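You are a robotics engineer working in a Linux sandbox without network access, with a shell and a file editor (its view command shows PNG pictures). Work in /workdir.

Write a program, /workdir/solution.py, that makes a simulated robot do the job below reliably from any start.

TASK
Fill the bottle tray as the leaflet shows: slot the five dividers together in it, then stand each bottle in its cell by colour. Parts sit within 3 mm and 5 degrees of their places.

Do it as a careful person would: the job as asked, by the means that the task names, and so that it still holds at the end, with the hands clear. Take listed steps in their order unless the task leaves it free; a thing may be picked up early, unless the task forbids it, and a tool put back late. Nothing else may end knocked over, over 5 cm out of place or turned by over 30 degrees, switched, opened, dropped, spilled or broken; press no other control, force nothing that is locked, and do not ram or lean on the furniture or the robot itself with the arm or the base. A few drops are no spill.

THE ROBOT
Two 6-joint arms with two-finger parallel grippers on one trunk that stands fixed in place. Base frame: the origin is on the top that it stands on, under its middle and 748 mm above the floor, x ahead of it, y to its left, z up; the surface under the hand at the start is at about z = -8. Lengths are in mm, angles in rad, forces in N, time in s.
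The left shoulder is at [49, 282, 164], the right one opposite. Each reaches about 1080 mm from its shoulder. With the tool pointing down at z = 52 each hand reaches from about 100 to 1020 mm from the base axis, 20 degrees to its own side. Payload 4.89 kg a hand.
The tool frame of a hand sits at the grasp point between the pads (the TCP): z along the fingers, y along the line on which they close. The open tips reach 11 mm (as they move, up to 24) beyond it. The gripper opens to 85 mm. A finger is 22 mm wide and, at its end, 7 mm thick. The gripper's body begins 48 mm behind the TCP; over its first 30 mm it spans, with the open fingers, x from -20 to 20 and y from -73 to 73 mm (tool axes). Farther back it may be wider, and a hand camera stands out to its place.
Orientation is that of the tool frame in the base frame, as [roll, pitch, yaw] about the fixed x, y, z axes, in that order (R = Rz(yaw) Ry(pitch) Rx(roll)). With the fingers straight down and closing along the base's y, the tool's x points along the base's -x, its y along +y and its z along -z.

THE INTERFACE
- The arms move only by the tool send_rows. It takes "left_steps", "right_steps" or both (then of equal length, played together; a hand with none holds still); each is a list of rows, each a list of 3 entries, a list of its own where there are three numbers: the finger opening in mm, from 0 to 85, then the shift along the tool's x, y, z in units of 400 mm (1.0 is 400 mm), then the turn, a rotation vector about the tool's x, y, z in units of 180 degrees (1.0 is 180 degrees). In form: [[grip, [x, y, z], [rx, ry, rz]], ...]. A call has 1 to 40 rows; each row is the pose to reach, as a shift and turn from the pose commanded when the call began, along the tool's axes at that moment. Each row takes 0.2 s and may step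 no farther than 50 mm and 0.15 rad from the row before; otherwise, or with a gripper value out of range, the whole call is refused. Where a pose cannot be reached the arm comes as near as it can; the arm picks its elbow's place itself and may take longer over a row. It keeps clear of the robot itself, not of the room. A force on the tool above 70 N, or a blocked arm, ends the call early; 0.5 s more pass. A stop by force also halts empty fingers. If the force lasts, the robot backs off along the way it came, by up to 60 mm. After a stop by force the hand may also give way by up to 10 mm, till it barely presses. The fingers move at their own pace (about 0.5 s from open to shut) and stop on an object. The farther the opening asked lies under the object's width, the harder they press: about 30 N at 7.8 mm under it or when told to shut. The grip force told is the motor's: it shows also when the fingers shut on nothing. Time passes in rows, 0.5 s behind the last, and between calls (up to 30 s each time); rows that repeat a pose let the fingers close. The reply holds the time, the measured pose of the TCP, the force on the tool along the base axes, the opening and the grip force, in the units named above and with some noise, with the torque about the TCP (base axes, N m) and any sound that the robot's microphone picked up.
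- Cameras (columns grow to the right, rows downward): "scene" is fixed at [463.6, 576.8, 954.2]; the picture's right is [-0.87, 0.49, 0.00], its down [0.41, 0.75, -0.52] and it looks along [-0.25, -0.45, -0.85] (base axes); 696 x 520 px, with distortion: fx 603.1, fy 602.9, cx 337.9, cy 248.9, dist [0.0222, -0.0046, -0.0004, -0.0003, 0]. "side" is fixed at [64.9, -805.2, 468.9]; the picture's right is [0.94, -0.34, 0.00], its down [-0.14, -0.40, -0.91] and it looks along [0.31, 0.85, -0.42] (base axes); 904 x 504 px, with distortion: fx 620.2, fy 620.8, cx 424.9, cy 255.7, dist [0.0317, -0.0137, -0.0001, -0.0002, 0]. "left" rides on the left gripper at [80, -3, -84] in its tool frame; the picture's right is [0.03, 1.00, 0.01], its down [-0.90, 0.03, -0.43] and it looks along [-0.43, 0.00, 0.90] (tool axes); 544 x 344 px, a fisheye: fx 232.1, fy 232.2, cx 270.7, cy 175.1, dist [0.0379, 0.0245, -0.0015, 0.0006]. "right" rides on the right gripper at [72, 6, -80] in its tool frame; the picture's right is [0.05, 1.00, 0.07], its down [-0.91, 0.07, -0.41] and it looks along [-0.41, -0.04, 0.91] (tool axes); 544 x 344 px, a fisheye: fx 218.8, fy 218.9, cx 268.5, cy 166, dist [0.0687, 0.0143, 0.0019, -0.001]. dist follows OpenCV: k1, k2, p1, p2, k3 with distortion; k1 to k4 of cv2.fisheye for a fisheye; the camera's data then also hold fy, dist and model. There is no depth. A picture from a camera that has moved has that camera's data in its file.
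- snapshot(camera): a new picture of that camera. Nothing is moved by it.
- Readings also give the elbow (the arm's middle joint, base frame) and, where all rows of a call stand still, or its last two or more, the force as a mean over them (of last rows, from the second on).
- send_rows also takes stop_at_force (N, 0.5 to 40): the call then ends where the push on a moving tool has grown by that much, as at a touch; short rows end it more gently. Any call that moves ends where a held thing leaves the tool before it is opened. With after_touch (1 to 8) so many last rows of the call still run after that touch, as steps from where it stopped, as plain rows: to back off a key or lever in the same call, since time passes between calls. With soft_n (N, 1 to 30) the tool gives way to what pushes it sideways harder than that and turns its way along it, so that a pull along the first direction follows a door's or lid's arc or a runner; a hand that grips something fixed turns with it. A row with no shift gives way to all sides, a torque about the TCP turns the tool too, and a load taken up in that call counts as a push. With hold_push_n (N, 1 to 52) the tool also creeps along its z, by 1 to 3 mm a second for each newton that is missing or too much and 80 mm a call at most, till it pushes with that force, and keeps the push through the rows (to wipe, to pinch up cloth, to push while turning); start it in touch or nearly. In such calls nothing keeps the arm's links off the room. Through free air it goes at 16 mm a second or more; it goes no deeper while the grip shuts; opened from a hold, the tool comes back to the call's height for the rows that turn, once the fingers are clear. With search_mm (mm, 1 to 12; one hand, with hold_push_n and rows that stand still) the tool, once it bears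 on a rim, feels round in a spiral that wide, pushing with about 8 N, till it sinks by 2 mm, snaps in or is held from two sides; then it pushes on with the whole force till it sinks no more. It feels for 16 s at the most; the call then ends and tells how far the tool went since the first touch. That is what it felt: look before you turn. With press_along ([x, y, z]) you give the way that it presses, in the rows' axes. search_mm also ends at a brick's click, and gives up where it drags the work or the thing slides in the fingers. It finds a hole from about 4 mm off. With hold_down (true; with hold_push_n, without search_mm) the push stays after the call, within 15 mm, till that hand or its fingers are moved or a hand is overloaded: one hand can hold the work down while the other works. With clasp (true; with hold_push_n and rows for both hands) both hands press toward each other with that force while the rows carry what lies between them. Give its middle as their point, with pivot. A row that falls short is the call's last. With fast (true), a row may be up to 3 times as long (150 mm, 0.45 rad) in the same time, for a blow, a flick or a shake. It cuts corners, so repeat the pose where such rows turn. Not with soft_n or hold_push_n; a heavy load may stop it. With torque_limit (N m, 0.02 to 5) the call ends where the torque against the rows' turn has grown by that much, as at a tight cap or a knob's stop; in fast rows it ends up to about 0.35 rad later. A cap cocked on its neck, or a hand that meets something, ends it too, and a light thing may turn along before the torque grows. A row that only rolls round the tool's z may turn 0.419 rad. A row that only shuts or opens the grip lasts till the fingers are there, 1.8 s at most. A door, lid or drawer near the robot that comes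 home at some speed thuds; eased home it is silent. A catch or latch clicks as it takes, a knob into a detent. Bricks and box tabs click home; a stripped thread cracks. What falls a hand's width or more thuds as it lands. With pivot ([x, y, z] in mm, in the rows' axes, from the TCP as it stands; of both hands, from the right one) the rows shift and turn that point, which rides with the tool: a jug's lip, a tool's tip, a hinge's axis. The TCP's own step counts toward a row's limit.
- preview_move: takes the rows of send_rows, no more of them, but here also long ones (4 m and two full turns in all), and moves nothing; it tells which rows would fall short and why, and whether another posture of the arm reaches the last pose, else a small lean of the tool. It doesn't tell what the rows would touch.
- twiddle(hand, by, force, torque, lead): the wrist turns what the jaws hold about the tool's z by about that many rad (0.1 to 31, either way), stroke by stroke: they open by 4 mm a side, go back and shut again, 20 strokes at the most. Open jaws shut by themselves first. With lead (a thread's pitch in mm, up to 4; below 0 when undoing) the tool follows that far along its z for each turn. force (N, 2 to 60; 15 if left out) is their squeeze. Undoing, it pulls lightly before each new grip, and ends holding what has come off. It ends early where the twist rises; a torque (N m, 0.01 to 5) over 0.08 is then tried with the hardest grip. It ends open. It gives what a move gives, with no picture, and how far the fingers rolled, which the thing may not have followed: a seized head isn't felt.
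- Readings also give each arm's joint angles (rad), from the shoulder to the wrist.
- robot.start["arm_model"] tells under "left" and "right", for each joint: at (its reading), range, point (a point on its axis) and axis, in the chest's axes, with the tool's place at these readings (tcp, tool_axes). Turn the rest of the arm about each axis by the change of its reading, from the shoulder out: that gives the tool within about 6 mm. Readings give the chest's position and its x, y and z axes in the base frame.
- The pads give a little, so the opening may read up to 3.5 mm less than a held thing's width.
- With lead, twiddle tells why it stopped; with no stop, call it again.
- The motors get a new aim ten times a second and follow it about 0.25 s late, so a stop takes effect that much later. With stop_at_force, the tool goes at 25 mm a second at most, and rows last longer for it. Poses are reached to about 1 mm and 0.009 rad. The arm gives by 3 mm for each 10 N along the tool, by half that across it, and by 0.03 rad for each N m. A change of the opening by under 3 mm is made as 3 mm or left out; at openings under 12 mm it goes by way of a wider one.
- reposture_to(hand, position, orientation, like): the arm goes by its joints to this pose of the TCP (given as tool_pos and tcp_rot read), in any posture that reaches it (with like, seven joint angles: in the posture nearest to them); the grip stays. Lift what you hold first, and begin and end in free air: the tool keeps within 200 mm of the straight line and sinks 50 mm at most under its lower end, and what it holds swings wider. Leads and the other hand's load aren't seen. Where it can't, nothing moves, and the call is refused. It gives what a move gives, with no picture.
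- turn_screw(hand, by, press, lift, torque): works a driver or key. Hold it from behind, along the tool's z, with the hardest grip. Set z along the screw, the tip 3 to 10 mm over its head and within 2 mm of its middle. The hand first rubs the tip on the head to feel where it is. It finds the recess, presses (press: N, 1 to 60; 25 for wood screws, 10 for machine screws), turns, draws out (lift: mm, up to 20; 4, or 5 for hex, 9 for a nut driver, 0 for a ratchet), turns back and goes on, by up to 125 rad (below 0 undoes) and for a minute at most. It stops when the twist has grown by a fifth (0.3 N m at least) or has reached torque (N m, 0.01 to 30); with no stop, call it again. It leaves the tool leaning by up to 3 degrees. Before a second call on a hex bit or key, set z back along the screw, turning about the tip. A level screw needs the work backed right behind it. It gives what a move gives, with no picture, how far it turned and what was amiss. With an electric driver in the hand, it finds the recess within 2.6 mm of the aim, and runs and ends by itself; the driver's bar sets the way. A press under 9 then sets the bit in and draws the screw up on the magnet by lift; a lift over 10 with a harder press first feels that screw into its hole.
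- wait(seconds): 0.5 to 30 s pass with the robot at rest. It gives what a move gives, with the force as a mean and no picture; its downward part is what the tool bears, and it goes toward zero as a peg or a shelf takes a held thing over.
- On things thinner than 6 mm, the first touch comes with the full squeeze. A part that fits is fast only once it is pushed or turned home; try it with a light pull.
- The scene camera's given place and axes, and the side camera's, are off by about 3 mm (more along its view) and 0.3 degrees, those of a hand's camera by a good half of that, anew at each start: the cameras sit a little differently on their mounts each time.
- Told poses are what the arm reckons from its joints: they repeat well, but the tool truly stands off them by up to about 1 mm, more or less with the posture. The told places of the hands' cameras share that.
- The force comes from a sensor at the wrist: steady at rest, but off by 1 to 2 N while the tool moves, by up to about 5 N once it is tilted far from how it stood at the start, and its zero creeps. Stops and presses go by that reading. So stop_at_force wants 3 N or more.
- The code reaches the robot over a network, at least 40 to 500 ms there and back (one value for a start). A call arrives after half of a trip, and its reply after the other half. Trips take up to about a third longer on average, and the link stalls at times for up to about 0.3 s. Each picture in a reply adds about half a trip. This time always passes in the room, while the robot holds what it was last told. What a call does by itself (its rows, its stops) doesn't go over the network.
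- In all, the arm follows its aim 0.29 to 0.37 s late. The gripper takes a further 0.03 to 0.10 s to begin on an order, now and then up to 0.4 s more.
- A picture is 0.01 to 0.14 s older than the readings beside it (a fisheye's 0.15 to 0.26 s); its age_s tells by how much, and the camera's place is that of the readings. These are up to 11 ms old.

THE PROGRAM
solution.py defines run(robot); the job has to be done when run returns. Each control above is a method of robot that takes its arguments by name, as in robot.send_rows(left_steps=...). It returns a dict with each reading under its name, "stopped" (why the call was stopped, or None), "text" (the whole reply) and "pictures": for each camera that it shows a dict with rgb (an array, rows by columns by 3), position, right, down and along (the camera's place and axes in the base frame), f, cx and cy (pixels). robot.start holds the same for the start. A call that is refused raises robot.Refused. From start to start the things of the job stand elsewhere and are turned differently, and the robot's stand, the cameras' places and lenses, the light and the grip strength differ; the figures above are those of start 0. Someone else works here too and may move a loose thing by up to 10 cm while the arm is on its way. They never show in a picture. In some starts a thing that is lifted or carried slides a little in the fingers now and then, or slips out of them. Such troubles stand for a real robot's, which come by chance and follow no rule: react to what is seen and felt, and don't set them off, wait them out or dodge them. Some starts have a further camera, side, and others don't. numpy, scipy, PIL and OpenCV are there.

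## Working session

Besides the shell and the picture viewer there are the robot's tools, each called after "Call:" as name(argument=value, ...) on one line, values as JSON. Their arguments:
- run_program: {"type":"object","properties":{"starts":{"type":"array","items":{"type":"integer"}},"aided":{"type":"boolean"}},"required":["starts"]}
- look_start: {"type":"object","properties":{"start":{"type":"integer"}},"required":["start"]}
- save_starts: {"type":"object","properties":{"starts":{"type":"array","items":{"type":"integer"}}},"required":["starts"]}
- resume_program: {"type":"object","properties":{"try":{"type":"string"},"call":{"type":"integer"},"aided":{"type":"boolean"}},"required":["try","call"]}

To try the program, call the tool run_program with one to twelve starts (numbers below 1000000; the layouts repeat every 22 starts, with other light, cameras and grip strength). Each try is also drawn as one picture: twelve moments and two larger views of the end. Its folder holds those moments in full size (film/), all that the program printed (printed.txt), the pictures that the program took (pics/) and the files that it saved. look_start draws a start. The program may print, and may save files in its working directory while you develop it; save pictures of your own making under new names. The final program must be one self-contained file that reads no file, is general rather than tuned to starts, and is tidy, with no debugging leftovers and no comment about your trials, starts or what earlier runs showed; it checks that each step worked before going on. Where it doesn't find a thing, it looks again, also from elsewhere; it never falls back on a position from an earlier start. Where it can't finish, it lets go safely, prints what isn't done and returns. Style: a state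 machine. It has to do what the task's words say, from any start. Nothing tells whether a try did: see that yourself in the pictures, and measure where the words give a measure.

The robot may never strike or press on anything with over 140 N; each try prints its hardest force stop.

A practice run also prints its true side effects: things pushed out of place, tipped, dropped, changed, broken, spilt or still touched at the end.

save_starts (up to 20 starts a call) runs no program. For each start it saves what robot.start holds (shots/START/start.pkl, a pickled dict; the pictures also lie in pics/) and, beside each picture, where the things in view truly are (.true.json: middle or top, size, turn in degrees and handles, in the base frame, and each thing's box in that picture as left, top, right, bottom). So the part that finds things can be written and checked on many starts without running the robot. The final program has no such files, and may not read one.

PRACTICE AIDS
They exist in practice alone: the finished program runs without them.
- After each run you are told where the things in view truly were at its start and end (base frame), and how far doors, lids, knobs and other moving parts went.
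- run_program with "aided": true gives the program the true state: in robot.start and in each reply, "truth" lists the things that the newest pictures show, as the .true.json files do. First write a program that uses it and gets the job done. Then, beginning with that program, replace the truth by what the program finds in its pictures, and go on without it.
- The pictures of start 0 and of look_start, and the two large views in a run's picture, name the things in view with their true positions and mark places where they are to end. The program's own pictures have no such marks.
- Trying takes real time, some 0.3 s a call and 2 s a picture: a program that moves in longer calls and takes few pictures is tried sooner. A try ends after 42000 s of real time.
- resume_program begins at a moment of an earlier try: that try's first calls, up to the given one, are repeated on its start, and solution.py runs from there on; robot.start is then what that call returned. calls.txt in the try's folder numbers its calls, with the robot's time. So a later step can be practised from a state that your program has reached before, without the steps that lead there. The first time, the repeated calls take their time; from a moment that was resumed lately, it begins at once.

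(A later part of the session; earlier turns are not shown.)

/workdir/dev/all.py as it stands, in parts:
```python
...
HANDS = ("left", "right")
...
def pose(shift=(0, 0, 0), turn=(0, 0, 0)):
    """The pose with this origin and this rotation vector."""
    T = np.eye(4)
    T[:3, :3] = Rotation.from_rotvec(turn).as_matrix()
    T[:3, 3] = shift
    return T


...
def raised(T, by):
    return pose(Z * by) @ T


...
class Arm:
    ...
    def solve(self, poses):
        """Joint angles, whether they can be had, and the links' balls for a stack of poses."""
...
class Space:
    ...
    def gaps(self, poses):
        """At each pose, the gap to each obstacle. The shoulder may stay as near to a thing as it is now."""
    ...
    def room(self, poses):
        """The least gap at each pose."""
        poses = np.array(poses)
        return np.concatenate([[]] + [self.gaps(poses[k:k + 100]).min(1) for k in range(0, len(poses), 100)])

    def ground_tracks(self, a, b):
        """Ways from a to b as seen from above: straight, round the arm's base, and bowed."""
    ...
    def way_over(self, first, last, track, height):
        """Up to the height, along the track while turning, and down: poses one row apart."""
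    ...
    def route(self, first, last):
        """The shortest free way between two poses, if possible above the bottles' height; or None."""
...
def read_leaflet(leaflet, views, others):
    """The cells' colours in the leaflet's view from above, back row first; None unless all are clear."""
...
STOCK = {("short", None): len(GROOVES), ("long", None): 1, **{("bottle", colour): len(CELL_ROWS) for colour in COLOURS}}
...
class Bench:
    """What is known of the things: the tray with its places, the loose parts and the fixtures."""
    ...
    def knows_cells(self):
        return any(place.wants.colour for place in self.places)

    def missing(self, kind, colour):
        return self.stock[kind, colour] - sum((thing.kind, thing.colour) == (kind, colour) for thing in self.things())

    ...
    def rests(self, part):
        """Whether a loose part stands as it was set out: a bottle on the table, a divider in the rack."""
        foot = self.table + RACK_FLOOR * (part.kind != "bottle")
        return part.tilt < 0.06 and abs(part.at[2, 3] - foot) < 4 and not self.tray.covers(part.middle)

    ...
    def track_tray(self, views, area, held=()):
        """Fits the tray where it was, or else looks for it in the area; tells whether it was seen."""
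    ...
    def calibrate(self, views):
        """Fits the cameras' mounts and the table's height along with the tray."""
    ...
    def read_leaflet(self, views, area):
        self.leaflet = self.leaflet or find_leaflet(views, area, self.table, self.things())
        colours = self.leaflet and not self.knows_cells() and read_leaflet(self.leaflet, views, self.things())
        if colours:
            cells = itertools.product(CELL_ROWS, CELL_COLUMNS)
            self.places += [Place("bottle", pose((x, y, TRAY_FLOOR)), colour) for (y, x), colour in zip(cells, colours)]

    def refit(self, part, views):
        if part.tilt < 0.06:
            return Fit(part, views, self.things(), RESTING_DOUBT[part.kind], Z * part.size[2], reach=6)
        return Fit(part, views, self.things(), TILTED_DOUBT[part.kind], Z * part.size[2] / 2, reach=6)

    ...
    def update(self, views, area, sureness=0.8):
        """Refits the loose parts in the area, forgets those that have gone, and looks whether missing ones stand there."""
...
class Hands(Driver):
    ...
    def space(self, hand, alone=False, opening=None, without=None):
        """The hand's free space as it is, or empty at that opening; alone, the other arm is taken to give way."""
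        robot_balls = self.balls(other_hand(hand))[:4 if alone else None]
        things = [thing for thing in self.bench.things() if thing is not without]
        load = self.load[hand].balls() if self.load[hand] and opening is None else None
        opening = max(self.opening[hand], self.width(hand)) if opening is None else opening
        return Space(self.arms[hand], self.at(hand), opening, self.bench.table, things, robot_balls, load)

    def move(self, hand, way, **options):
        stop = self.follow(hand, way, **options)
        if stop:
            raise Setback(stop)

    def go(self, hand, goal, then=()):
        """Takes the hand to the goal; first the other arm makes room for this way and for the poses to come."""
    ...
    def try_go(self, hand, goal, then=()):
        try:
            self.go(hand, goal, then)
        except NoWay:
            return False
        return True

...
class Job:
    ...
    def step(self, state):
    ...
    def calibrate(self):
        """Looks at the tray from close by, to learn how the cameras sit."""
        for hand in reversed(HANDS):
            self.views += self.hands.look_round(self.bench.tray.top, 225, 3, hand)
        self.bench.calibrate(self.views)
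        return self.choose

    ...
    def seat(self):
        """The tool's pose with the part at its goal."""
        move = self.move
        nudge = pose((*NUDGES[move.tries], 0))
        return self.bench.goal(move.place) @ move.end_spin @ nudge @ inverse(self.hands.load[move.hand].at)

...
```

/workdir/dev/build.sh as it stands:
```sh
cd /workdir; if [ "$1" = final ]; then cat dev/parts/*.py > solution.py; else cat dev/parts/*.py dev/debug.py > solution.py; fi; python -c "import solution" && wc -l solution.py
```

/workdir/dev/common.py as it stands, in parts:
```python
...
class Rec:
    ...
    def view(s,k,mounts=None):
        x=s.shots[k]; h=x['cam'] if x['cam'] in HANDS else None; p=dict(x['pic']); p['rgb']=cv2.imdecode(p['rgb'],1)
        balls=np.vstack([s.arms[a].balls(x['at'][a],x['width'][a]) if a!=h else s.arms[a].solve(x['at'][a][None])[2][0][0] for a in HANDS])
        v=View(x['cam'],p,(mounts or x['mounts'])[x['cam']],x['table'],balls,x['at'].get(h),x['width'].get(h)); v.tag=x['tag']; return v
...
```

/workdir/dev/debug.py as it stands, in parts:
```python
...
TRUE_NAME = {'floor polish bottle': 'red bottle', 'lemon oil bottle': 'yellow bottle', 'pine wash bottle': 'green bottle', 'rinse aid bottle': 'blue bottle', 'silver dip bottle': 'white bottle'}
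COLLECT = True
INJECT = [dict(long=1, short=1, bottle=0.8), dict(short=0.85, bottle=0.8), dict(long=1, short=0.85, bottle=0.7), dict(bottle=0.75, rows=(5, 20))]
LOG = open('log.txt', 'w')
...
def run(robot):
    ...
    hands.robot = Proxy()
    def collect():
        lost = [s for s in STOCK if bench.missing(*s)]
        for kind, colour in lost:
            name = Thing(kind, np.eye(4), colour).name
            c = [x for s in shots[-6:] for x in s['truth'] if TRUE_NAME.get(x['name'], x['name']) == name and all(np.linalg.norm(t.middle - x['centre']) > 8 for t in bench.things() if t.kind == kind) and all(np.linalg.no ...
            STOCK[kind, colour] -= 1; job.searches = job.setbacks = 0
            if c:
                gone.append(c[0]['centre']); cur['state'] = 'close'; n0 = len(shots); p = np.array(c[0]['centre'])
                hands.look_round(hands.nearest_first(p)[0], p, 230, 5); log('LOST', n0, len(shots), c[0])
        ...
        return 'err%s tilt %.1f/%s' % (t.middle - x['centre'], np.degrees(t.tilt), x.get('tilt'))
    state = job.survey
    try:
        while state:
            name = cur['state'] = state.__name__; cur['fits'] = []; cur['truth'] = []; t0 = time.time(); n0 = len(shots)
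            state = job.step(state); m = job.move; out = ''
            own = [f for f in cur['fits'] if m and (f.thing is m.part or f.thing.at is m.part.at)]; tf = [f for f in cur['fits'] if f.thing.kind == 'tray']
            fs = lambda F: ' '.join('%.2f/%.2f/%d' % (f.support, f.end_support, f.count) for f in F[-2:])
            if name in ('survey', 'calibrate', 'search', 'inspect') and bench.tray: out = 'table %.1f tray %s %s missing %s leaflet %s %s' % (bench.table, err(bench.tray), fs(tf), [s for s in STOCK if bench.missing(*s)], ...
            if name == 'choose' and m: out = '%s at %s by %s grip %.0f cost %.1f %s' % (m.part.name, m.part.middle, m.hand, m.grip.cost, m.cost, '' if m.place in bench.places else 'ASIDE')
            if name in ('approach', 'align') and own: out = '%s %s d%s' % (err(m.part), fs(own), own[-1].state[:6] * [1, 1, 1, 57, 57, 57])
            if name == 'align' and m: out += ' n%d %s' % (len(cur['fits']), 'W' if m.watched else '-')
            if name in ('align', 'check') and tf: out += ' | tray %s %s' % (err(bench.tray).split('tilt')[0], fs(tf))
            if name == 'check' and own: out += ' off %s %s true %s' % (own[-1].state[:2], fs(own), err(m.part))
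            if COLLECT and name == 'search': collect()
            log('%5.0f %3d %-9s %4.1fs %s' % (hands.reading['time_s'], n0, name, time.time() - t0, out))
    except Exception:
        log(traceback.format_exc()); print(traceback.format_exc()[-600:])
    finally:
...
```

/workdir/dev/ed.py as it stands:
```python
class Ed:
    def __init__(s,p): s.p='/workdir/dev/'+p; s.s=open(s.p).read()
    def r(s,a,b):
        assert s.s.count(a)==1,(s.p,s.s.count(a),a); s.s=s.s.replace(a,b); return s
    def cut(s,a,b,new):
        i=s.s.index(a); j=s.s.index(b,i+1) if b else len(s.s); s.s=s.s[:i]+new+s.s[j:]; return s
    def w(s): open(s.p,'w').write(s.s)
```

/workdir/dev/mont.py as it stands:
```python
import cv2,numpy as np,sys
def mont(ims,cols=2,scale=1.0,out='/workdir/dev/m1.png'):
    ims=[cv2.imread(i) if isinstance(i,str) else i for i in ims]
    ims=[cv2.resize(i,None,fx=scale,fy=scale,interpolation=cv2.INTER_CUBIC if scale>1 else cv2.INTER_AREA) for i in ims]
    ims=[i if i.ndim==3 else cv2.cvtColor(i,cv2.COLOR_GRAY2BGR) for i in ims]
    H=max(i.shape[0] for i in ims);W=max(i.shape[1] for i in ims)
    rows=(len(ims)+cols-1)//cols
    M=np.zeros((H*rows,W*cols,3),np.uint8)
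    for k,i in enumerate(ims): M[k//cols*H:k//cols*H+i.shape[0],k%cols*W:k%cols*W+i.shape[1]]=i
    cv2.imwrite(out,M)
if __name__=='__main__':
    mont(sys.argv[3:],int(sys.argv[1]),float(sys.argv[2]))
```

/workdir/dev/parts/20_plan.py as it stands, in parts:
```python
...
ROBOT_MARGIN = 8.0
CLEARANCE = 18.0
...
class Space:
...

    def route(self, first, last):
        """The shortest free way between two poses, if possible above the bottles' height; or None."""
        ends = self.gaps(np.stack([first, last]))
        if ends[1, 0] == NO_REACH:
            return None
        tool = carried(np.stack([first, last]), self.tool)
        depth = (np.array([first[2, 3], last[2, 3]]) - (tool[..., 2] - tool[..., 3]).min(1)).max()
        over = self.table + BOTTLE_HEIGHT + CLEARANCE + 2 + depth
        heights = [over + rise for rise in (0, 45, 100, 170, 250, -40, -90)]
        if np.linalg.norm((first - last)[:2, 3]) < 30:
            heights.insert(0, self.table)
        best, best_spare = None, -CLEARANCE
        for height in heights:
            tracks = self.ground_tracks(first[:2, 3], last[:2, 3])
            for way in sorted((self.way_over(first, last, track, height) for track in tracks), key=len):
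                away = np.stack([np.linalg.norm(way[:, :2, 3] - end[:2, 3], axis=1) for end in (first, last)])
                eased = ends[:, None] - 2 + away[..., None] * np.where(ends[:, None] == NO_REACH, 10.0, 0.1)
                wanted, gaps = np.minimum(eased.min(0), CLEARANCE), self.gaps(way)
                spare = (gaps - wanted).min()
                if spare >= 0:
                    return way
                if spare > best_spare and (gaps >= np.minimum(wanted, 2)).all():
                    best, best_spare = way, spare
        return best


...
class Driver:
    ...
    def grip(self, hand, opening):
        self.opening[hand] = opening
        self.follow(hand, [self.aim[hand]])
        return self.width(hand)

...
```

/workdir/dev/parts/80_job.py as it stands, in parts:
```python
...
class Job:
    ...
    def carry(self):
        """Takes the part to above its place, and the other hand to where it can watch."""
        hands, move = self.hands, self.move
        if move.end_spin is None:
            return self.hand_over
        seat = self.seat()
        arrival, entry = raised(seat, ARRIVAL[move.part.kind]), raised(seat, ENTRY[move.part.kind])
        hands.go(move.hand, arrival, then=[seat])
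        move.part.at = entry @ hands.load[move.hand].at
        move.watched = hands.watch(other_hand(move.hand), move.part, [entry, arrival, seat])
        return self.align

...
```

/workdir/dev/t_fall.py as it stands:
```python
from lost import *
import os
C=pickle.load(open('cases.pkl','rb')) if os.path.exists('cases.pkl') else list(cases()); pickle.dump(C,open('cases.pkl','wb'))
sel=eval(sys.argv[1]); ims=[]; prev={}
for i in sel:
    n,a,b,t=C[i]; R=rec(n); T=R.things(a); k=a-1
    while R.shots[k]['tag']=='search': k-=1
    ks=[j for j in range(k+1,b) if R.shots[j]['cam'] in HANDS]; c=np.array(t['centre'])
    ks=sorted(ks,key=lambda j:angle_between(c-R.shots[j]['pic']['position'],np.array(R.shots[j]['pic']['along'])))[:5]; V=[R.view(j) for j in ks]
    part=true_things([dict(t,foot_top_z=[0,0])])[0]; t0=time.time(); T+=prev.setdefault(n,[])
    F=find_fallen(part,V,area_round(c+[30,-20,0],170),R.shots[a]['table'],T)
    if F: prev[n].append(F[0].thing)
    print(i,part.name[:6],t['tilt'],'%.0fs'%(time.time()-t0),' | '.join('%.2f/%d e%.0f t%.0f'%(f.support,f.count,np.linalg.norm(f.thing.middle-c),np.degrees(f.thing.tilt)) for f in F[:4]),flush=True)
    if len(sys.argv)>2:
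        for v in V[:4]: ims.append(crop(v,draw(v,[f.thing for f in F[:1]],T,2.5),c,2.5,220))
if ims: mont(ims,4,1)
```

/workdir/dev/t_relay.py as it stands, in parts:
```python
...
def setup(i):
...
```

```bash
cd /workdir/dev; python - <<'E'
from ed import Ed
Ed('t_fall.py').r("    if F: prev[n].append(F[0].thing)","    if F: prev[n].append(F[0].thing); pickle.dump((F[0].thing.kind,F[0].thing.at,F[0].thing.colour),open(f'/tmp/fall_{i}.pkl','wb'))").r("F[:4])","F[:1])").w()
from common import *
R=Rec('012_start50'); last=None
for k,x in enumerate(R.shots[:40]):
    c=[t['centre']+[t['tilt']] for t in x['truth'] if t['name'].startswith('silver') and np.hypot(t['centre'][0]-143,t['centre'][1]+315)<50]
    if c and c!=last: print(k,x['tag'],x['cam'],c,x['at']['right'][:3,3],R.arms['right'].solve(x['at']['right'][None])[0][0,:2]); last=c
E
head -8 /workdir/runs/012_start50/log.txt | cut -c1-220; python t_fall.py "[29,37]" draw
```

```text
0 survey left [[129.0, -309.0, 45.0, 0]] [ 403.5 -249.5  364.4] [ 0.1  -0.31]
26 close right [[143.0, -315.0, 45.0, 1]] [ 175.8 -309.1  261. ] [-0.2  -1.03]
28 align left [[143.0, -314.0, 45.0, 0]] [207.7 -15.8 219.2] [ 1.05 -0.28]
inject {'bottle': 0.75, 'rows': (5, 20)}
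   28   0 survey    55.3s table -7.1 tray err[-0.8 -0.5 -0.1] tilt 0.0/0 0.71/0.78/2960 0.97/0.98/2962 missing [('bottle', 'white')] leaflet True []
   70  10 calibrate 27.6s table -6.9 tray err[-0.3 -0.3  0.1] tilt 0.0/0 0.98/0.99/4805 missing [('bottle', 'white')] leaflet True []
   70  16 choose     0.0s 
LOST 22 27 {'name': 'silver dip bottle', 'centre': [129.0, -309.0, 45.0], 'size': [40.0, 40.0, 104.0], 'yaw': 107.0, 'tilt': 0, 'foot_top_z': [-7.0, 97.0]}
  106  16 search    28.9s table -6.9 tray err[-0.3 -0.4  0.1] tilt 0.0/0 0.97/1.00/1983 missing [('bottle', 'white')] leaflet True []
  106  27 choose     0.0s long divider at [282.5 298.   27.9] by left grip 0 cost 3.5 
  111  27 approach   4.6s err[-0.3 -0.1 -0.1] tilt 0.0/0 0.85/1.00/173 d[ 0.3 -0.9 -0.   0.  -0.  -0. ]
29 red bo 90 2s 0.89/345 e3 t90
37 green  90 2s 0.81/370 e1 t92
```

```bash
cd /workdir/dev; cat > t_surv.py <<'E'
from common import *
for f in sorted(glob.glob(f'/workdir/runs/{sys.argv[1]}/shots.pkl')):
    R=Rec(f.split('/')[-2]); ks=[k for k,x in enumerate(R.shots) if x['tag']=='survey']; b=Bench({R.shots[k]['cam'] for k in ks}|set(HANDS)); V=[R.view(k,b.mounts) for k in ks]
    area=np.array([(-60,-640),(760,640)]); b.track_tray(V,area); b.calibrate(V); b.read_leaflet(V,area); b.update(V,area,0.55)
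    print(f.split('/')[-2],[s for s in STOCK if b.missing(*s)],b.knows_cells(),bool(b.rack),np.sort([b.refit(p,V).support for p in b.loose])[:4],flush=True)
E
(python t_surv.py '012*' > d1.txt & python t_surv.py '011*' >d2.txt; wait); cat d1.txt d2.txt
(python t_fall.py "range(22)" > d1.txt 2>&1 & python t_fall.py "range(22,44)" > d2.txt 2>&1; wait); python t_fall.py "[29,37]"
(python t_relay.py "range(22)" > d1.txt 2>&1 & python t_relay.py "range(22,44)" > d2.txt 2>&1; wait); cat d1.txt d2.txt
```

```text
012_start44 [] True True [0.85 0.86 0.87 0.88]
012_start45 [] False True [0.8  0.81 0.82 0.83]
012_start47 [] True True [0.84 0.85 0.87 0.88]
012_start50 [] True True [0.81 0.84 0.86 0.87]
012_start55 [] True True [0.84 0.86 0.86 0.87]
012_start59 [] True True [0.83 0.86 0.87 0.87]
012_start61 [] True True [0.84 0.84 0.85 0.88]
012_start64 [] True True [0.82 0.84 0.84 0.85]
011_start25 [] True True [0.76 0.83 0.84 0.85]
011_start27 [] False True [0.8  0.82 0.83 0.86]
011_start28 [] True True [0.84 0.84 0.84 0.85]
011_start29 [] True True [0.8  0.84 0.86 0.88]
011_start30 [] True True [0.84 0.85 0.86 0.86]
011_start32 [] True True [0.83 0.83 0.85 0.86]
011_start33 [] True True [0.81 0.83 0.86 0.86]
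011_start34 [] True True [0.76 0.78 0.85 0.86]
011_start35 [] True True [0.8  0.8  0.8  0.82]
011_start36 [] True True [0.84 0.84 0.85 0.86]
29 red bo 90 2s 0.89/345 e3 t90
37 green  90 2s 0.81/370 e1 t92
0 red bo 90 R w24 p[ 0 96] l-1.1 c32 cpu 1 
1 green  91 L w40 p[ 0 42] l1.6 c45 > R w24 p[ 0 96] l0.0 c0 cpu 5 
drag: no grip could take the long divider as it lay
2 long d 23 dragTrue cpu 2 
drag: no grip could take the short divider as it lay
3 short  88 dragTrue cpu 9 
4 short  0 L w4 p[20 58] l0.0 c1 cpu 0 
5 short  88 L w70 p[ 0 35] l0.0 c51 > R w4 p[32 58] l-0.6 c26 cpu 9 
6 short  118 L w70 p[28 35] l0.0 c91 > R w4 p[20 58] l0.0 c0 cpu 9 
7 green  93 R w24 p[ 0 96] l1.3 c38 cpu 1 
8 green  92 R w24 p[ 0 96] l-0.6 c12 cpu 1 
9 yellow 62 L w24 p[ 0 96] l0.0 c1 cpu 0 
10 red bo 89 L w40 p[ 0 20] l-1.6 c46 > R w24 p[ 0 96] l0.0 c0 cpu 6 
11 short  46 L w4 p[20 58] l0.0 c7 cpu 0 
12 short  5 L w4 p[20 58] l0.0 c7 cpu 0 
13 white  0 R w24 p[ 0 96] l0.8 c17 cpu 1 F1
14 green  100 L w24 p[ 0 96] l-0.8 c22 cpu 0 
15 green  91 L w40 p[ 0 42] l-1.6 c45 > R w24 p[ 0 96] l0.0 c0 cpu 5 
16 yellow 90 L w40 p[ 0 42] l-1.6 c45 > R w24 p[ 0 96] l0.0 c0 cpu 5 
17 blue b 90 L w40 p[ 0 42] l-1.6 c45 > R w24 p[ 0 96] l0.0 c0 cpu 4 F2
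18 long d 7 L w4 p[-108   42] l0.0 c87 > R w4 p[108  12] l-2.4 c90 > L w4 p[ 0 46] l0.0 c0 cpu 3 
19 short  88 R w70 p[28 35] l0.0 c54 > L w4 p[20 58] l0.0 c0 cpu 8 
20 short  99 L w70 p[28 35] l0.0 c51 > R w4 p[20 58] l0.0 c0 cpu 7 
21 short  73 L w70 p[28 35] l0.0 c58 > R w4 p[20 58] l0.0 c0 cpu 7 
22 yellow 90 R w24 p[ 0 96] l1.3 c36 cpu 2 F1
23 yellow 90 L w24 p[ 0 96] l-1.3 c43 cpu 1 
24 white  0 R w24 p[ 0 96] l0.0 c3 cpu 0 
25 blue b 90 R w24 p[ 0 96] l-0.6 c12 cpu 0 
26 white  89 R w24 p[ 0 96] l-0.6 c11 cpu 0 
27 green  91 R w24 p[ 0 96] l-1.3 c41 cpu 1 
28 green  92 R w24 p[ 0 96] l0.8 c22 cpu 0 
29 red bo 90 R w24 p[ 0 96] l-0.6 c12 cpu 0 
30 short  12 L w4 p[20 58] l0.0 c3 cpu 0 
31 short  93 L w70 p[28 35] l0.0 c56 > R w4 p[20 58] l0.0 c2 cpu 9 
32 short  107 L w70 p[28 35] l0.0 c50 > R w4 p[20 58] l0.0 c2 cpu 7 
33 short  93 L w70 p[28 35] l0.0 c50 > R w4 p[20 58] l0.0 c2 cpu 7 
carry: there is no free way
carry: there is no free way
carry: there is no free way
carry: there is no free way
carry: there is no free way
carry: there is no free way
carry: there is no free way
carry: there is no free way
carry: there is no free way
carry: there is no free way
carry: there is no free way
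carry: there is no free way
carry: there is no free way
carry: there is no free way
carry: there is no free way
carry: there is no free way
carry: there is no free way
carry: there is no free way
carry: there is no free way
carry: there is no free way
carry: there is no free way
carry: there is no free way
carry: there is no free way
carry: there is no free way
34 blue b 90 R w24 p[ 0 96] l-0.6 c13 cpu 11 
35 white  87 L w40 p[ 0 42] l-1.6 c45 > R w24 p[ 0 96] l0.0 c0 cpu 5 
36 yellow 89 L w24 p[ 0 96] l1.1 c21 cpu 1 
37 green  91 R w24 p[ 0 96] l-1.3 c31 cpu 1 
38 blue b 65 L w24 p[ 0 96] l0.0 c0 cpu 0 
39 red bo 89 R w24 p[ 0 96] l-1.3 c32 cpu 1 
40 green  0 L w24 p[ 0 96] l0.0 c1 cpu 0 
41 yellow 90 R w24 p[ 0 96] l-1.3 c28 cpu 1 
42 white  90 L w40 p[ 0 20] l-1.6 c88 > R w24 p[ 0 96] l0.0 c0 cpu 6 
43 white  87 L w40 p[ 0 42] l-1.6 c50 > R w24 p[ 0 96] l0.0 c0 cpu 6 
```

```bash
cd /workdir/dev; cat > t7.py <<'E'
from t_relay import *
j,part=setup(34); state=j.choose
while state!=j.carry: state=j.step(state)
H=j.hands; m=j.move; a=H.aim[m.hand]; b=raised(j.seat(),128); print(a[:3],b[:3],H.arms[m.hand].solve(np.stack([a,b]))[0],H.aim['left'][:3,3],sep='\n')
for alone in (True,False):
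    sp=H.space(m.hand,alone); print(sp.route(a,b) is not None, sp.room([a,b]))
    w=sp.way_over(a,b,sp.ground_tracks(a[:2,3],b[:2,3])[0],260); G=sp.gaps(w); print(G.min(1).round(),G.argmin(1))
E
python t7.py
```

```text
[[  -0.02    1.     -0.03  298.64]
 [   0.52    0.04    0.85 -393.95]
 [   0.85   -0.     -0.52  110.17]]
[[ -0.62  -0.68   0.38 356.19]
 [ -0.58   0.73   0.36   6.21]
 [ -0.52  -0.    -0.85 236.58]]
[[-1.09 -0.17  2.48  1.33  1.19  0.25]
 [ 0.69 -0.12  2.22  2.64  1.54 -0.06]]
[363.  233.6 419.6]
False [ 4.35 71.65]
[-2. -3.  7. 28. 29. 32. 38. 43. 46. 38. 29. 37. 62. 74. 78. 78. 78. 77. 74. 72. 74. 78. 78. 78. 78. 72.] [ 0  0  0  0  0  0  0  0  0  2  2  2  2  3 12 12 12 31 31 31 31 31 12 12 12 24]
False [ 4.35 71.65]
[-2. -3.  7. 28. 29. 32. 38. 43. 46. 38. 29. 37. 62. 74. 78. 78. 78. 77. 74. 72. 74. 78. 78. 78. 78. 72.] [ 0  0  0  0  0  0  0  0  0  2  2  2  2  3 12 12 12 31 31 31 31 31 12 12 12 24]
```

```bash
cd /workdir/dev; python - <<'E'
from ed import Ed
e=Ed('parts/20_plan.py')
e.r('''    def route(self, first, last):
        """The shortest free way between two poses, if possible above the bottles' height; or None."""
''','''    def way_out(self, at):
        """The pose itself or, if that is cramped, a roomier one a short way up and aside."""
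        steps = [np.array([20 * np.cos(angle), 20 * np.sin(angle), 15]) for angle in np.arange(8) * np.pi / 4]
        rooms = np.min([self.room([pose(times * step) @ at for step in steps]) for times in (1, 2, 3)], axis=0)
        return pose(3 * steps[rooms.argmax()]) @ at if self.room([at])[0] < min(rooms.max(), 2 * CLEARANCE) else at

    def route(self, first, last):
        """A free way between two poses, or None."""
        way = self.plain_route(first, last)
        if way is None and self.room([last])[0] > -ROBOT_MARGIN:
            way = self.plain_route(self.way_out(first), self.way_out(last))
            return None if way is None else np.array([self.way_out(first), *way, last])
        return way

    def plain_route(self, first, last):
        """The shortest free way up, over and down, if possible above the bottles' height; or None."""
''').w()
Ed('parts/80_job.py').r('''        hands.go(move.hand, arrival, then=[seat])
''','''        if not hands.try_go(move.hand, arrival, then=[seat]):
            return self.put_down
''').w()
e=Ed('debug.py')
e.r('COLLECT = True','COLLECT = False').cut('INJECT = ','LOG =','INJECT = [dict(short=0.7, bottle=0.35, most=6)]\n')
e.r("(cur['state'] != 'carry' and m.part.tilt < 0.2".strip('('),"cur['state'] != 'carry' and bench.rests(m.part)")
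e.r("if name in ('survey', 'calibrate', 'search', 'inspect')","if name in ('survey', 'calibrate', 'search', 'inspect', 'examine')").r("for p in bench.loose if p.tilt > 0.15])","for p in bench.loose if not bench.rests(p)]) + (' leads %s' % [l.middle for l in job.leads] if job.leads else '')")
e.cut("            if name == 'choose' and m","            if name in ('approach'","""            if name in ('choose', 'hand_over') and m: out = '%s at %s by %s w%d p%s dir%s cost %.1f %s%s ' % (m.part.name, m.part.middle, m.hand, m.grip.width, m.grip.point[::2], m.grip.tool[:3, 2], m.cost, 'RELAY' * (m.end_spin is None), 'ENGAGED' * int(m.engaged))
""").r("if name in ('approach', 'align') and own: out = ","if name in ('approach', 'align', 'hand_over') and own: out += ")
e.r("    def collect():","    hands.robot.Refused = robot.Refused\n    def collect():")
e.w()
E
python t_relay.py "[34,13,17,22]"; sh build.sh
```

```text
34 blue b 90 R w24 p[ 0 96] l-0.6 c13 cpu 2 
13 white  0 R w24 p[ 0 96] l0.8 c17 cpu 1 F1
17 blue b 90 L w24 p[ 0 96] l1.1 c38 cpu 1 
22 yellow 90 R w24 p[ 0 96] l1.3 c36 cpu 3 F1
2225 solution.py
```

Call:
run_program(starts=[25,33,45,47,55,61], aided=true)

```text
start 25: the program ran to its end; ended at 701 s after 436 calls; force stops 0; side effects: none; picture: runs/013_start25/film.png
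truly, at the start (base frame, mm): bottle tray middle [261.0, 9.0, 13.0], turned -153.0 degrees; long divider middle [254.0, 258.0, 25.0], turned 44.0 degrees; short divider middle [204.0, 310.0, 33.0], turned -136.0 degrees; short divider middle [229.0, 284.0, 33.0], turned -136.0 degrees; short divider middle [279.0, 232.0, 33.0], turned -136.0 degrees; short divider middle [304.0, 206.0, 33.0], turned -136.0 degrees; floor polish bottle middle [439.0, 5.0, 42.0], turned -16.0 degrees; floor polish bottle middle [171.0, -171.0, 42.0], turned 98.0 degrees; lemon oil bottle middle [412.0, -396.0, 42.0], turned 169.0 degrees; lemon oil bottle middle [360.0, -281.0, 42.0], turned -12.0 degrees; pine wash bottle middle [163.0, -252.0, 42.0], turned 162.0 degrees; pine wash bottle middle [249.0, -139.0, 42.0], turned -19.0 degrees; rinse aid bottle middle [438.0, -106.0, 42.0], turned 46.0 degrees; rinse aid bottle middle [303.0, -274.0, 42.0], turned 6.0 degrees; silver dip bottle middle [352.0, -89.0, 42.0], turned 18.0 degrees; silver dip bottle middle [508.0, -184.0, 42.0], turned 163.0 degrees
truly, at the end (base frame, mm): bottle tray middle [262.0, 7.0, 13.0], turned -153.0 degrees; long divider middle [262.0, 7.0, 21.0], turned 27.0 degrees; short divider middle [326.0, 39.0, 29.0], turned -63.0 degrees; short divider middle [283.0, 17.0, 29.0], turned -64.0 degrees; short divider middle [240.0, -4.0, 29.0], turned 117.0 degrees; short divider middle [198.0, -25.0, 29.0], turned 117.0 degrees; floor polish bottle middle [337.0, 72.0, 46.0], turned -12.0 degrees; floor polish bottle middle [358.0, 30.0, 46.0], turned 102.0 degrees; lemon oil bottle middle [294.0, 50.0, 46.0], turned -120.0 degrees; lemon oil bottle middle [315.0, 8.0, 46.0], turned 37.0 degrees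; pine wash bottle middle [272.0, -14.0, 46.0], turned 166.0 degrees; pine wash bottle middle [250.0, 30.0, 46.0], turned 8.0 degrees; rinse aid bottle middle [207.0, 7.0, 46.0], turned 72.0 degrees; rinse aid bottle middle [228.0, -36.0, 46.0], turned 59.0 degrees; silver dip bottle middle [187.0, -57.0, 46.0], turned 45.0 degrees; silver dip bottle middle [165.0, -13.0, 46.0], turned -147.0 degrees
The tray is filled.

start 33: the program ran to its end; ended at 1685 s after 793 calls; force stops 0; side effects: none; picture: runs/013_start33/film.png
truly, at the start (base frame, mm): bottle tray middle [256.0, 18.0, 20.0], turned 8.0 degrees; long divider middle [225.0, 244.0, 32.0], turned 43.0 degrees; short divider middle [177.0, 297.0, 40.0], turned -137.0 degrees; short divider middle [201.0, 271.0, 40.0], turned -137.0 degrees; short divider middle [250.0, 218.0, 40.0], turned -137.0 degrees; short divider middle [274.0, 191.0, 40.0], turned -137.0 degrees; floor polish bottle middle [399.0, -324.0, 49.0], turned -41.0 degrees; floor polish bottle middle [489.0, 15.0, 49.0], turned 143.0 degrees; lemon oil bottle middle [269.0, -280.0, 49.0], turned -53.0 degrees; lemon oil bottle middle [209.0, -286.0, 49.0], turned 16.0 degrees; pine wash bottle middle [604.0, -119.0, 49.0], turned -16.0 degrees; pine wash bottle middle [504.0, -146.0, 49.0], turned -7.0 degrees; rinse aid bottle middle [414.0, -201.0, 49.0], turned 5.0 degrees; rinse aid bottle middle [432.0, -113.0, 49.0], turned 45.0 degrees; silver dip bottle middle [374.0, -128.0, 49.0], turned -4.0 degrees; silver dip bottle middle [255.0, -149.0, 49.0], turned 9.0 degrees
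truly, at the end (base frame, mm): bottle tray middle [262.0, 25.0, 20.0], turned 2.0 degrees; long divider middle [262.0, 24.0, 28.0], turned 2.0 degrees; short divider middle [334.0, 27.0, 36.0], turned 92.0 degrees; short divider middle [286.0, 25.0, 36.0], turned -88.0 degrees; short divider middle [238.0, 24.0, 36.0], turned 92.0 degrees; short divider middle [342.0, 132.0, -1.0], turned -174.0 degrees; floor polish bottle middle [399.0, -324.0, 49.0], turned -41.0 degrees; floor polish bottle middle [489.0, 15.0, 49.0], turned 143.0 degrees; lemon oil bottle middle [269.0, -280.0, 49.0], turned -53.0 degrees; lemon oil bottle middle [209.0, -286.0, 49.0], turned 16.0 degrees; pine wash bottle middle [604.0, -119.0, 49.0], turned -16.0 degrees; pine wash bottle middle [504.0, -146.0, 49.0], turned -7.0 degrees; rinse aid bottle middle [414.0, -201.0, 49.0], turned 5.0 degrees; rinse aid bottle middle [432.0, -113.0, 49.0], turned 45.0 degrees; silver dip bottle middle [374.0, -128.0, 49.0], turned -4.0 degrees; silver dip bottle middle [255.0, -149.0, 49.0], turned 9.0 degrees
lift: INJECTED: the held thing left the tool
carry: INJECTED: the held thing left the tool
lift: INJECTED: the held thing left the tool
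carry: INJECTED: the held thing left the tool
drag: no grip could take the short divider as it lay
drag: no grip could take the short divider as it lay
drag: no grip could take the short divider as it lay
drag: no grip could take the short divider as it lay
drag: no grip could take the short divider as it lay
drag: no grip could take the short divider as it lay
drag: no grip could take the short divider as it lay
drag: no grip could take the short divider as it lay
drag: no grip could take the short divider as it lay
drag: no grip could take the short divider as it lay
drag: no grip could take the short divider as it lay
drag: no grip could take the short divider as it lay
drag: no grip could take the short divider as it lay
drag: no grip could take the short divider as it lay
drag: no grip could take the short divider as it lay
drag: no grip could take the short divider as it lay
drag: no grip could take the short divider as it lay
drag: no grip could take the short divider as it lay
grasp: the fingers did not shut on the part as they should
drag: no grip could take the short divider as it lay
Not in place: short divider, red bottle, yellow bottle, green bottle, blue bottle, white bottle, red bottle, yellow bottle, green bottle, blue bottle, white bottle

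start 45: the program ran to its end; ended at 1161 s after 678 calls; force stops 0; side effects: none; picture: runs/013_start45/film.png
truly, at the start (base frame, mm): bottle tray middle [231.0, 122.0, 17.0], turned -46.0 degrees; long divider middle [300.0, 412.0, 29.0], turned -26.0 degrees; short divider middle [331.0, 477.0, 37.0], turned 154.0 degrees; short divider middle [316.0, 445.0, 37.0], turned 154.0 degrees; short divider middle [285.0, 380.0, 37.0], turned 154.0 degrees; short divider middle [269.0, 347.0, 37.0], turned 154.0 degrees; floor polish bottle middle [485.0, -180.0, 46.0], turned -178.0 degrees; floor polish bottle middle [375.0, -194.0, 46.0], turned -72.0 degrees; lemon oil bottle middle [256.0, -180.0, 46.0], turned -18.0 degrees; lemon oil bottle middle [458.0, -52.0, 46.0], turned -12.0 degrees; pine wash bottle middle [314.0, -289.0, 46.0], turned 25.0 degrees; pine wash bottle middle [177.0, -281.0, 46.0], turned -8.0 degrees; rinse aid bottle middle [303.0, -33.0, 46.0], turned -40.0 degrees; rinse aid bottle middle [429.0, -129.0, 46.0], turned -28.0 degrees; silver dip bottle middle [451.0, -279.0, 46.0], turned 25.0 degrees; silver dip bottle middle [222.0, -133.0, 46.0], turned 131.0 degrees
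truly, at the end (base frame, mm): bottle tray middle [231.0, 123.0, 17.0], turned -46.0 degrees; long divider middle [232.0, 123.0, 25.0], turned -46.0 degrees; short divider middle [282.0, 71.0, 33.0], turned -136.0 degrees; short divider middle [248.0, 105.0, 33.0], turned 44.0 degrees; short divider middle [215.0, 140.0, 33.0], turned 44.0 degrees; short divider middle [182.0, 174.0, 33.0], turned 44.0 degrees; floor polish bottle middle [146.0, 176.0, 50.0], turned -134.0 degrees; floor polish bottle middle [182.0, 208.0, 50.0], turned -5.0 degrees; lemon oil bottle middle [215.0, 174.0, 50.0], turned 3.0 degrees; lemon oil bottle middle [181.0, 142.0, 50.0], turned 33.0 degrees; pine wash bottle middle [213.0, 106.0, 50.0], turned 92.0 degrees; pine wash bottle middle [250.0, 139.0, 50.0], turned 34.0 degrees; rinse aid bottle middle [281.0, 105.0, 50.0], turned -15.0 degrees; rinse aid bottle middle [248.0, 69.0, 50.0], turned 17.0 degrees; silver dip bottle middle [280.0, 37.0, 50.0], turned 69.0 degrees; silver dip bottle middle [315.0, 70.0, 50.0], turned 141.0 degrees
carry: INJECTED: the held thing left the tool
lift: INJECTED: the held thing left the tool
lift: INJECTED: the held thing left the tool
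lift: INJECTED: the held thing left the tool
carry: INJECTED: the held thing left the tool
lift: INJECTED: the held thing left the tool
lift: stopped in row 3 (right hand): the held thing left the tool; the commanded pose is now the measured one
The tray is filled.

start 47: the program ran to its end; ended at 1878 s after 921 calls; force stops 0; side effects: none; picture: runs/013_start47/film.png
truly, at the start (base frame, mm): bottle tray middle [261.0, 9.0, 20.0], turned -153.0 degrees; long divider middle [254.0, 258.0, 32.0], turned 44.0 degrees; short divider middle [204.0, 310.0, 40.0], turned -136.0 degrees; short divider middle [229.0, 284.0, 40.0], turned -136.0 degrees; short divider middle [279.0, 232.0, 40.0], turned -136.0 degrees; short divider middle [304.0, 206.0, 40.0], turned -136.0 degrees; floor polish bottle middle [439.0, 5.0, 49.0], turned -16.0 degrees; floor polish bottle middle [171.0, -171.0, 49.0], turned 98.0 degrees; lemon oil bottle middle [412.0, -396.0, 49.0], turned 169.0 degrees; lemon oil bottle middle [360.0, -281.0, 49.0], turned -12.0 degrees; pine wash bottle middle [163.0, -252.0, 49.0], turned 162.0 degrees; pine wash bottle middle [249.0, -139.0, 49.0], turned -19.0 degrees; rinse aid bottle middle [438.0, -106.0, 49.0], turned 46.0 degrees; rinse aid bottle middle [303.0, -274.0, 49.0], turned 6.0 degrees; silver dip bottle middle [352.0, -89.0, 49.0], turned 18.0 degrees; silver dip bottle middle [508.0, -184.0, 49.0], turned 163.0 degrees
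truly, at the end (base frame, mm): bottle tray middle [264.0, 9.0, 20.0], turned -153.0 degrees; long divider middle [264.0, 9.0, 29.0], turned 27.0 degrees; short divider middle [328.0, 41.0, 37.0], turned -63.0 degrees; short divider middle [285.0, 20.0, 37.0], turned -63.0 degrees; short divider middle [200.0, -24.0, 37.0], turned -63.0 degrees; short divider middle [242.0, -2.0, 36.0], turned 117.0 degrees; floor polish bottle middle [340.0, 74.0, 53.0], turned -12.0 degrees; floor polish bottle middle [360.0, 31.0, 53.0], turned 105.0 degrees; lemon oil bottle middle [296.0, 52.0, 53.0], turned -120.0 degrees; lemon oil bottle middle [317.0, 9.0, 53.0], turned 37.0 degrees; pine wash bottle middle [274.0, -14.0, 53.0], turned 166.0 degrees; pine wash bottle middle [254.0, 29.0, 53.0], turned 8.0 degrees; rinse aid bottle middle [209.0, 8.0, 53.0], turned 73.0 degrees; rinse aid bottle middle [231.0, -34.0, 53.0], turned 56.0 degrees; silver dip bottle middle [188.0, -56.0, 53.0], turned 45.0 degrees; silver dip bottle middle [168.0, -12.0, 53.0], turned -148.0 degrees
lift: INJECTED: the held thing left the tool
carry: INJECTED: the held thing left the tool
lift: INJECTED: the held thing left the tool
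lift: INJECTED: the held thing left the tool
lift: INJECTED: the held thing left the tool
lift: INJECTED: the held thing left the tool
carry: stopped in row 5 (left hand): the held thing left the tool; the commanded pose is now the measured one
drag: no grip could take the short divider as it lay
drag: no grip could take the short divider as it lay
drag: no grip could take the short divider as it lay
drag: no grip could take the short divider as it lay
drag: no grip could take the short divider as it lay
drag: no grip could take the short divider as it lay
drag: no grip could take the short divider as it lay
drag: no grip could take the short divider as it lay
drag: no grip could take the short divider as it lay
drag: no grip could take the short divider as it lay
The tray is filled.

start 55: the program ran to its end; ended at 1406 s after 747 calls; force stops 1, the hardest at 70 N; side effects: none; picture: runs/013_start55/film.png
truly, at the start (base frame, mm): bottle tray middle [256.0, 18.0, 22.0], turned 8.0 degrees; long divider middle [225.0, 244.0, 34.0], turned 43.0 degrees; short divider middle [177.0, 297.0, 42.0], turned -137.0 degrees; short divider middle [201.0, 271.0, 42.0], turned -137.0 degrees; short divider middle [250.0, 218.0, 42.0], turned -137.0 degrees; short divider middle [274.0, 191.0, 42.0], turned -137.0 degrees; floor polish bottle middle [399.0, -324.0, 51.0], turned -41.0 degrees; floor polish bottle middle [489.0, 15.0, 51.0], turned 143.0 degrees; lemon oil bottle middle [269.0, -280.0, 51.0], turned -53.0 degrees; lemon oil bottle middle [209.0, -286.0, 51.0], turned 16.0 degrees; pine wash bottle middle [604.0, -119.0, 51.0], turned -16.0 degrees; pine wash bottle middle [504.0, -146.0, 51.0], turned -7.0 degrees; rinse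 aid bottle middle [414.0, -201.0, 51.0], turned 5.0 degrees; rinse aid bottle middle [432.0, -113.0, 51.0], turned 45.0 degrees; silver dip bottle middle [374.0, -128.0, 51.0], turned -4.0 degrees; silver dip bottle middle [255.0, -149.0, 51.0], turned 9.0 degrees
truly, at the end (base frame, mm): bottle tray middle [257.0, 15.0, 22.0], turned 8.0 degrees; long divider middle [257.0, 16.0, 30.0], turned 8.0 degrees; short divider middle [186.0, 6.0, 38.0], turned 98.0 degrees; short divider middle [328.0, 26.0, 38.0], turned -82.0 degrees; short divider middle [280.0, 19.0, 38.0], turned 98.0 degrees; short divider middle [233.0, 12.0, 38.0], turned 98.0 degrees; floor polish bottle middle [356.0, 5.0, 55.0], turned 12.0 degrees; floor polish bottle middle [349.0, 53.0, 55.0], turned 128.0 degrees; lemon oil bottle middle [301.0, 46.0, 55.0], turned -23.0 degrees; lemon oil bottle middle [308.0, -4.0, 55.0], turned 68.0 degrees; pine wash bottle middle [254.0, 39.0, 55.0], turned 14.0 degrees; pine wash bottle middle [260.0, -8.0, 55.0], turned 104.0 degrees; rinse aid bottle middle [212.0, -14.0, 55.0], turned 36.0 degrees; rinse aid bottle middle [204.0, 32.0, 55.0], turned 89.0 degrees; silver dip bottle middle [159.0, 27.0, 55.0], turned 26.0 degrees; silver dip bottle middle [166.0, -23.0, 55.0], turned 40.0 degrees
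carry: INJECTED: the held thing left the tool
lift: INJECTED: the held thing left the tool
carry: INJECTED: the held thing left the tool
drag: no grip could take the short divider as it lay
drag: no grip could take the short divider as it lay
hand_over: the part has slipped out
carry: INJECTED: the held thing left the tool
approach: out of reach
carry: INJECTED: the held thing left the tool
The tray is filled.

start 61: the program ran to its end; ended at 1321 s after 696 calls; force stops 0; side effects: none; picture: runs/013_start61/film.png
truly, at the start (base frame, mm): bottle tray middle [322.0, 47.0, 23.0], turned -69.0 degrees; long divider middle [414.0, 309.0, 35.0], turned -36.0 degrees; short divider middle [454.0, 370.0, 43.0], turned 144.0 degrees; short divider middle [432.0, 341.0, 43.0], turned 144.0 degrees; short divider middle [390.0, 282.0, 43.0], turned 144.0 degrees; short divider middle [369.0, 253.0, 43.0], turned 144.0 degrees; floor polish bottle middle [497.0, -307.0, 52.0], turned -5.0 degrees; floor polish bottle middle [386.0, -178.0, 52.0], turned 88.0 degrees; lemon oil bottle middle [574.0, -200.0, 52.0], turned -154.0 degrees; lemon oil bottle middle [171.0, -290.0, 52.0], turned -66.0 degrees; pine wash bottle middle [464.0, -120.0, 52.0], turned -173.0 degrees; pine wash bottle middle [238.0, -123.0, 52.0], turned 165.0 degrees; rinse aid bottle middle [129.0, -77.0, 52.0], turned 93.0 degrees; rinse aid bottle middle [262.0, -389.0, 52.0], turned -127.0 degrees; silver dip bottle middle [437.0, -258.0, 52.0], turned 37.0 degrees; silver dip bottle middle [261.0, -241.0, 52.0], turned -21.0 degrees
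truly, at the end (base frame, mm): bottle tray middle [324.0, 48.0, 23.0], turned -69.0 degrees; long divider middle [324.0, 48.0, 31.0], turned -69.0 degrees; short divider middle [332.0, 25.0, 39.0], turned -158.0 degrees; short divider middle [350.0, -20.0, 39.0], turned -159.0 degrees; short divider middle [315.0, 70.0, 39.0], turned -159.0 degrees; short divider middle [298.0, 115.0, 39.0], turned -159.0 degrees; floor polish bottle middle [267.0, 128.0, 56.0], turned 61.0 degrees; floor polish bottle middle [311.0, 147.0, 56.0], turned 131.0 degrees; lemon oil bottle middle [284.0, 84.0, 56.0], turned -110.0 degrees; lemon oil bottle middle [328.0, 102.0, 56.0], turned -45.0 degrees; pine wash bottle middle [302.0, 38.0, 56.0], turned -153.0 degrees; pine wash bottle middle [346.0, 56.0, 56.0], turned -174.0 degrees; rinse aid bottle middle [319.0, -5.0, 56.0], turned 68.0 degrees; rinse aid bottle middle [364.0, 11.0, 56.0], turned -61.0 degrees; silver dip bottle middle [336.0, -50.0, 56.0], turned 80.0 degrees; silver dip bottle middle [379.0, -34.0, 56.0], turned 85.0 degrees
carry: INJECTED: the held thing left the tool
carry: INJECTED: the held thing left the tool
lift: INJECTED: the held thing left the tool
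carry: INJECTED: the held thing left the tool
carry: INJECTED: the held thing left the tool
carry: INJECTED: the held thing left the tool
The tray is filled.
```

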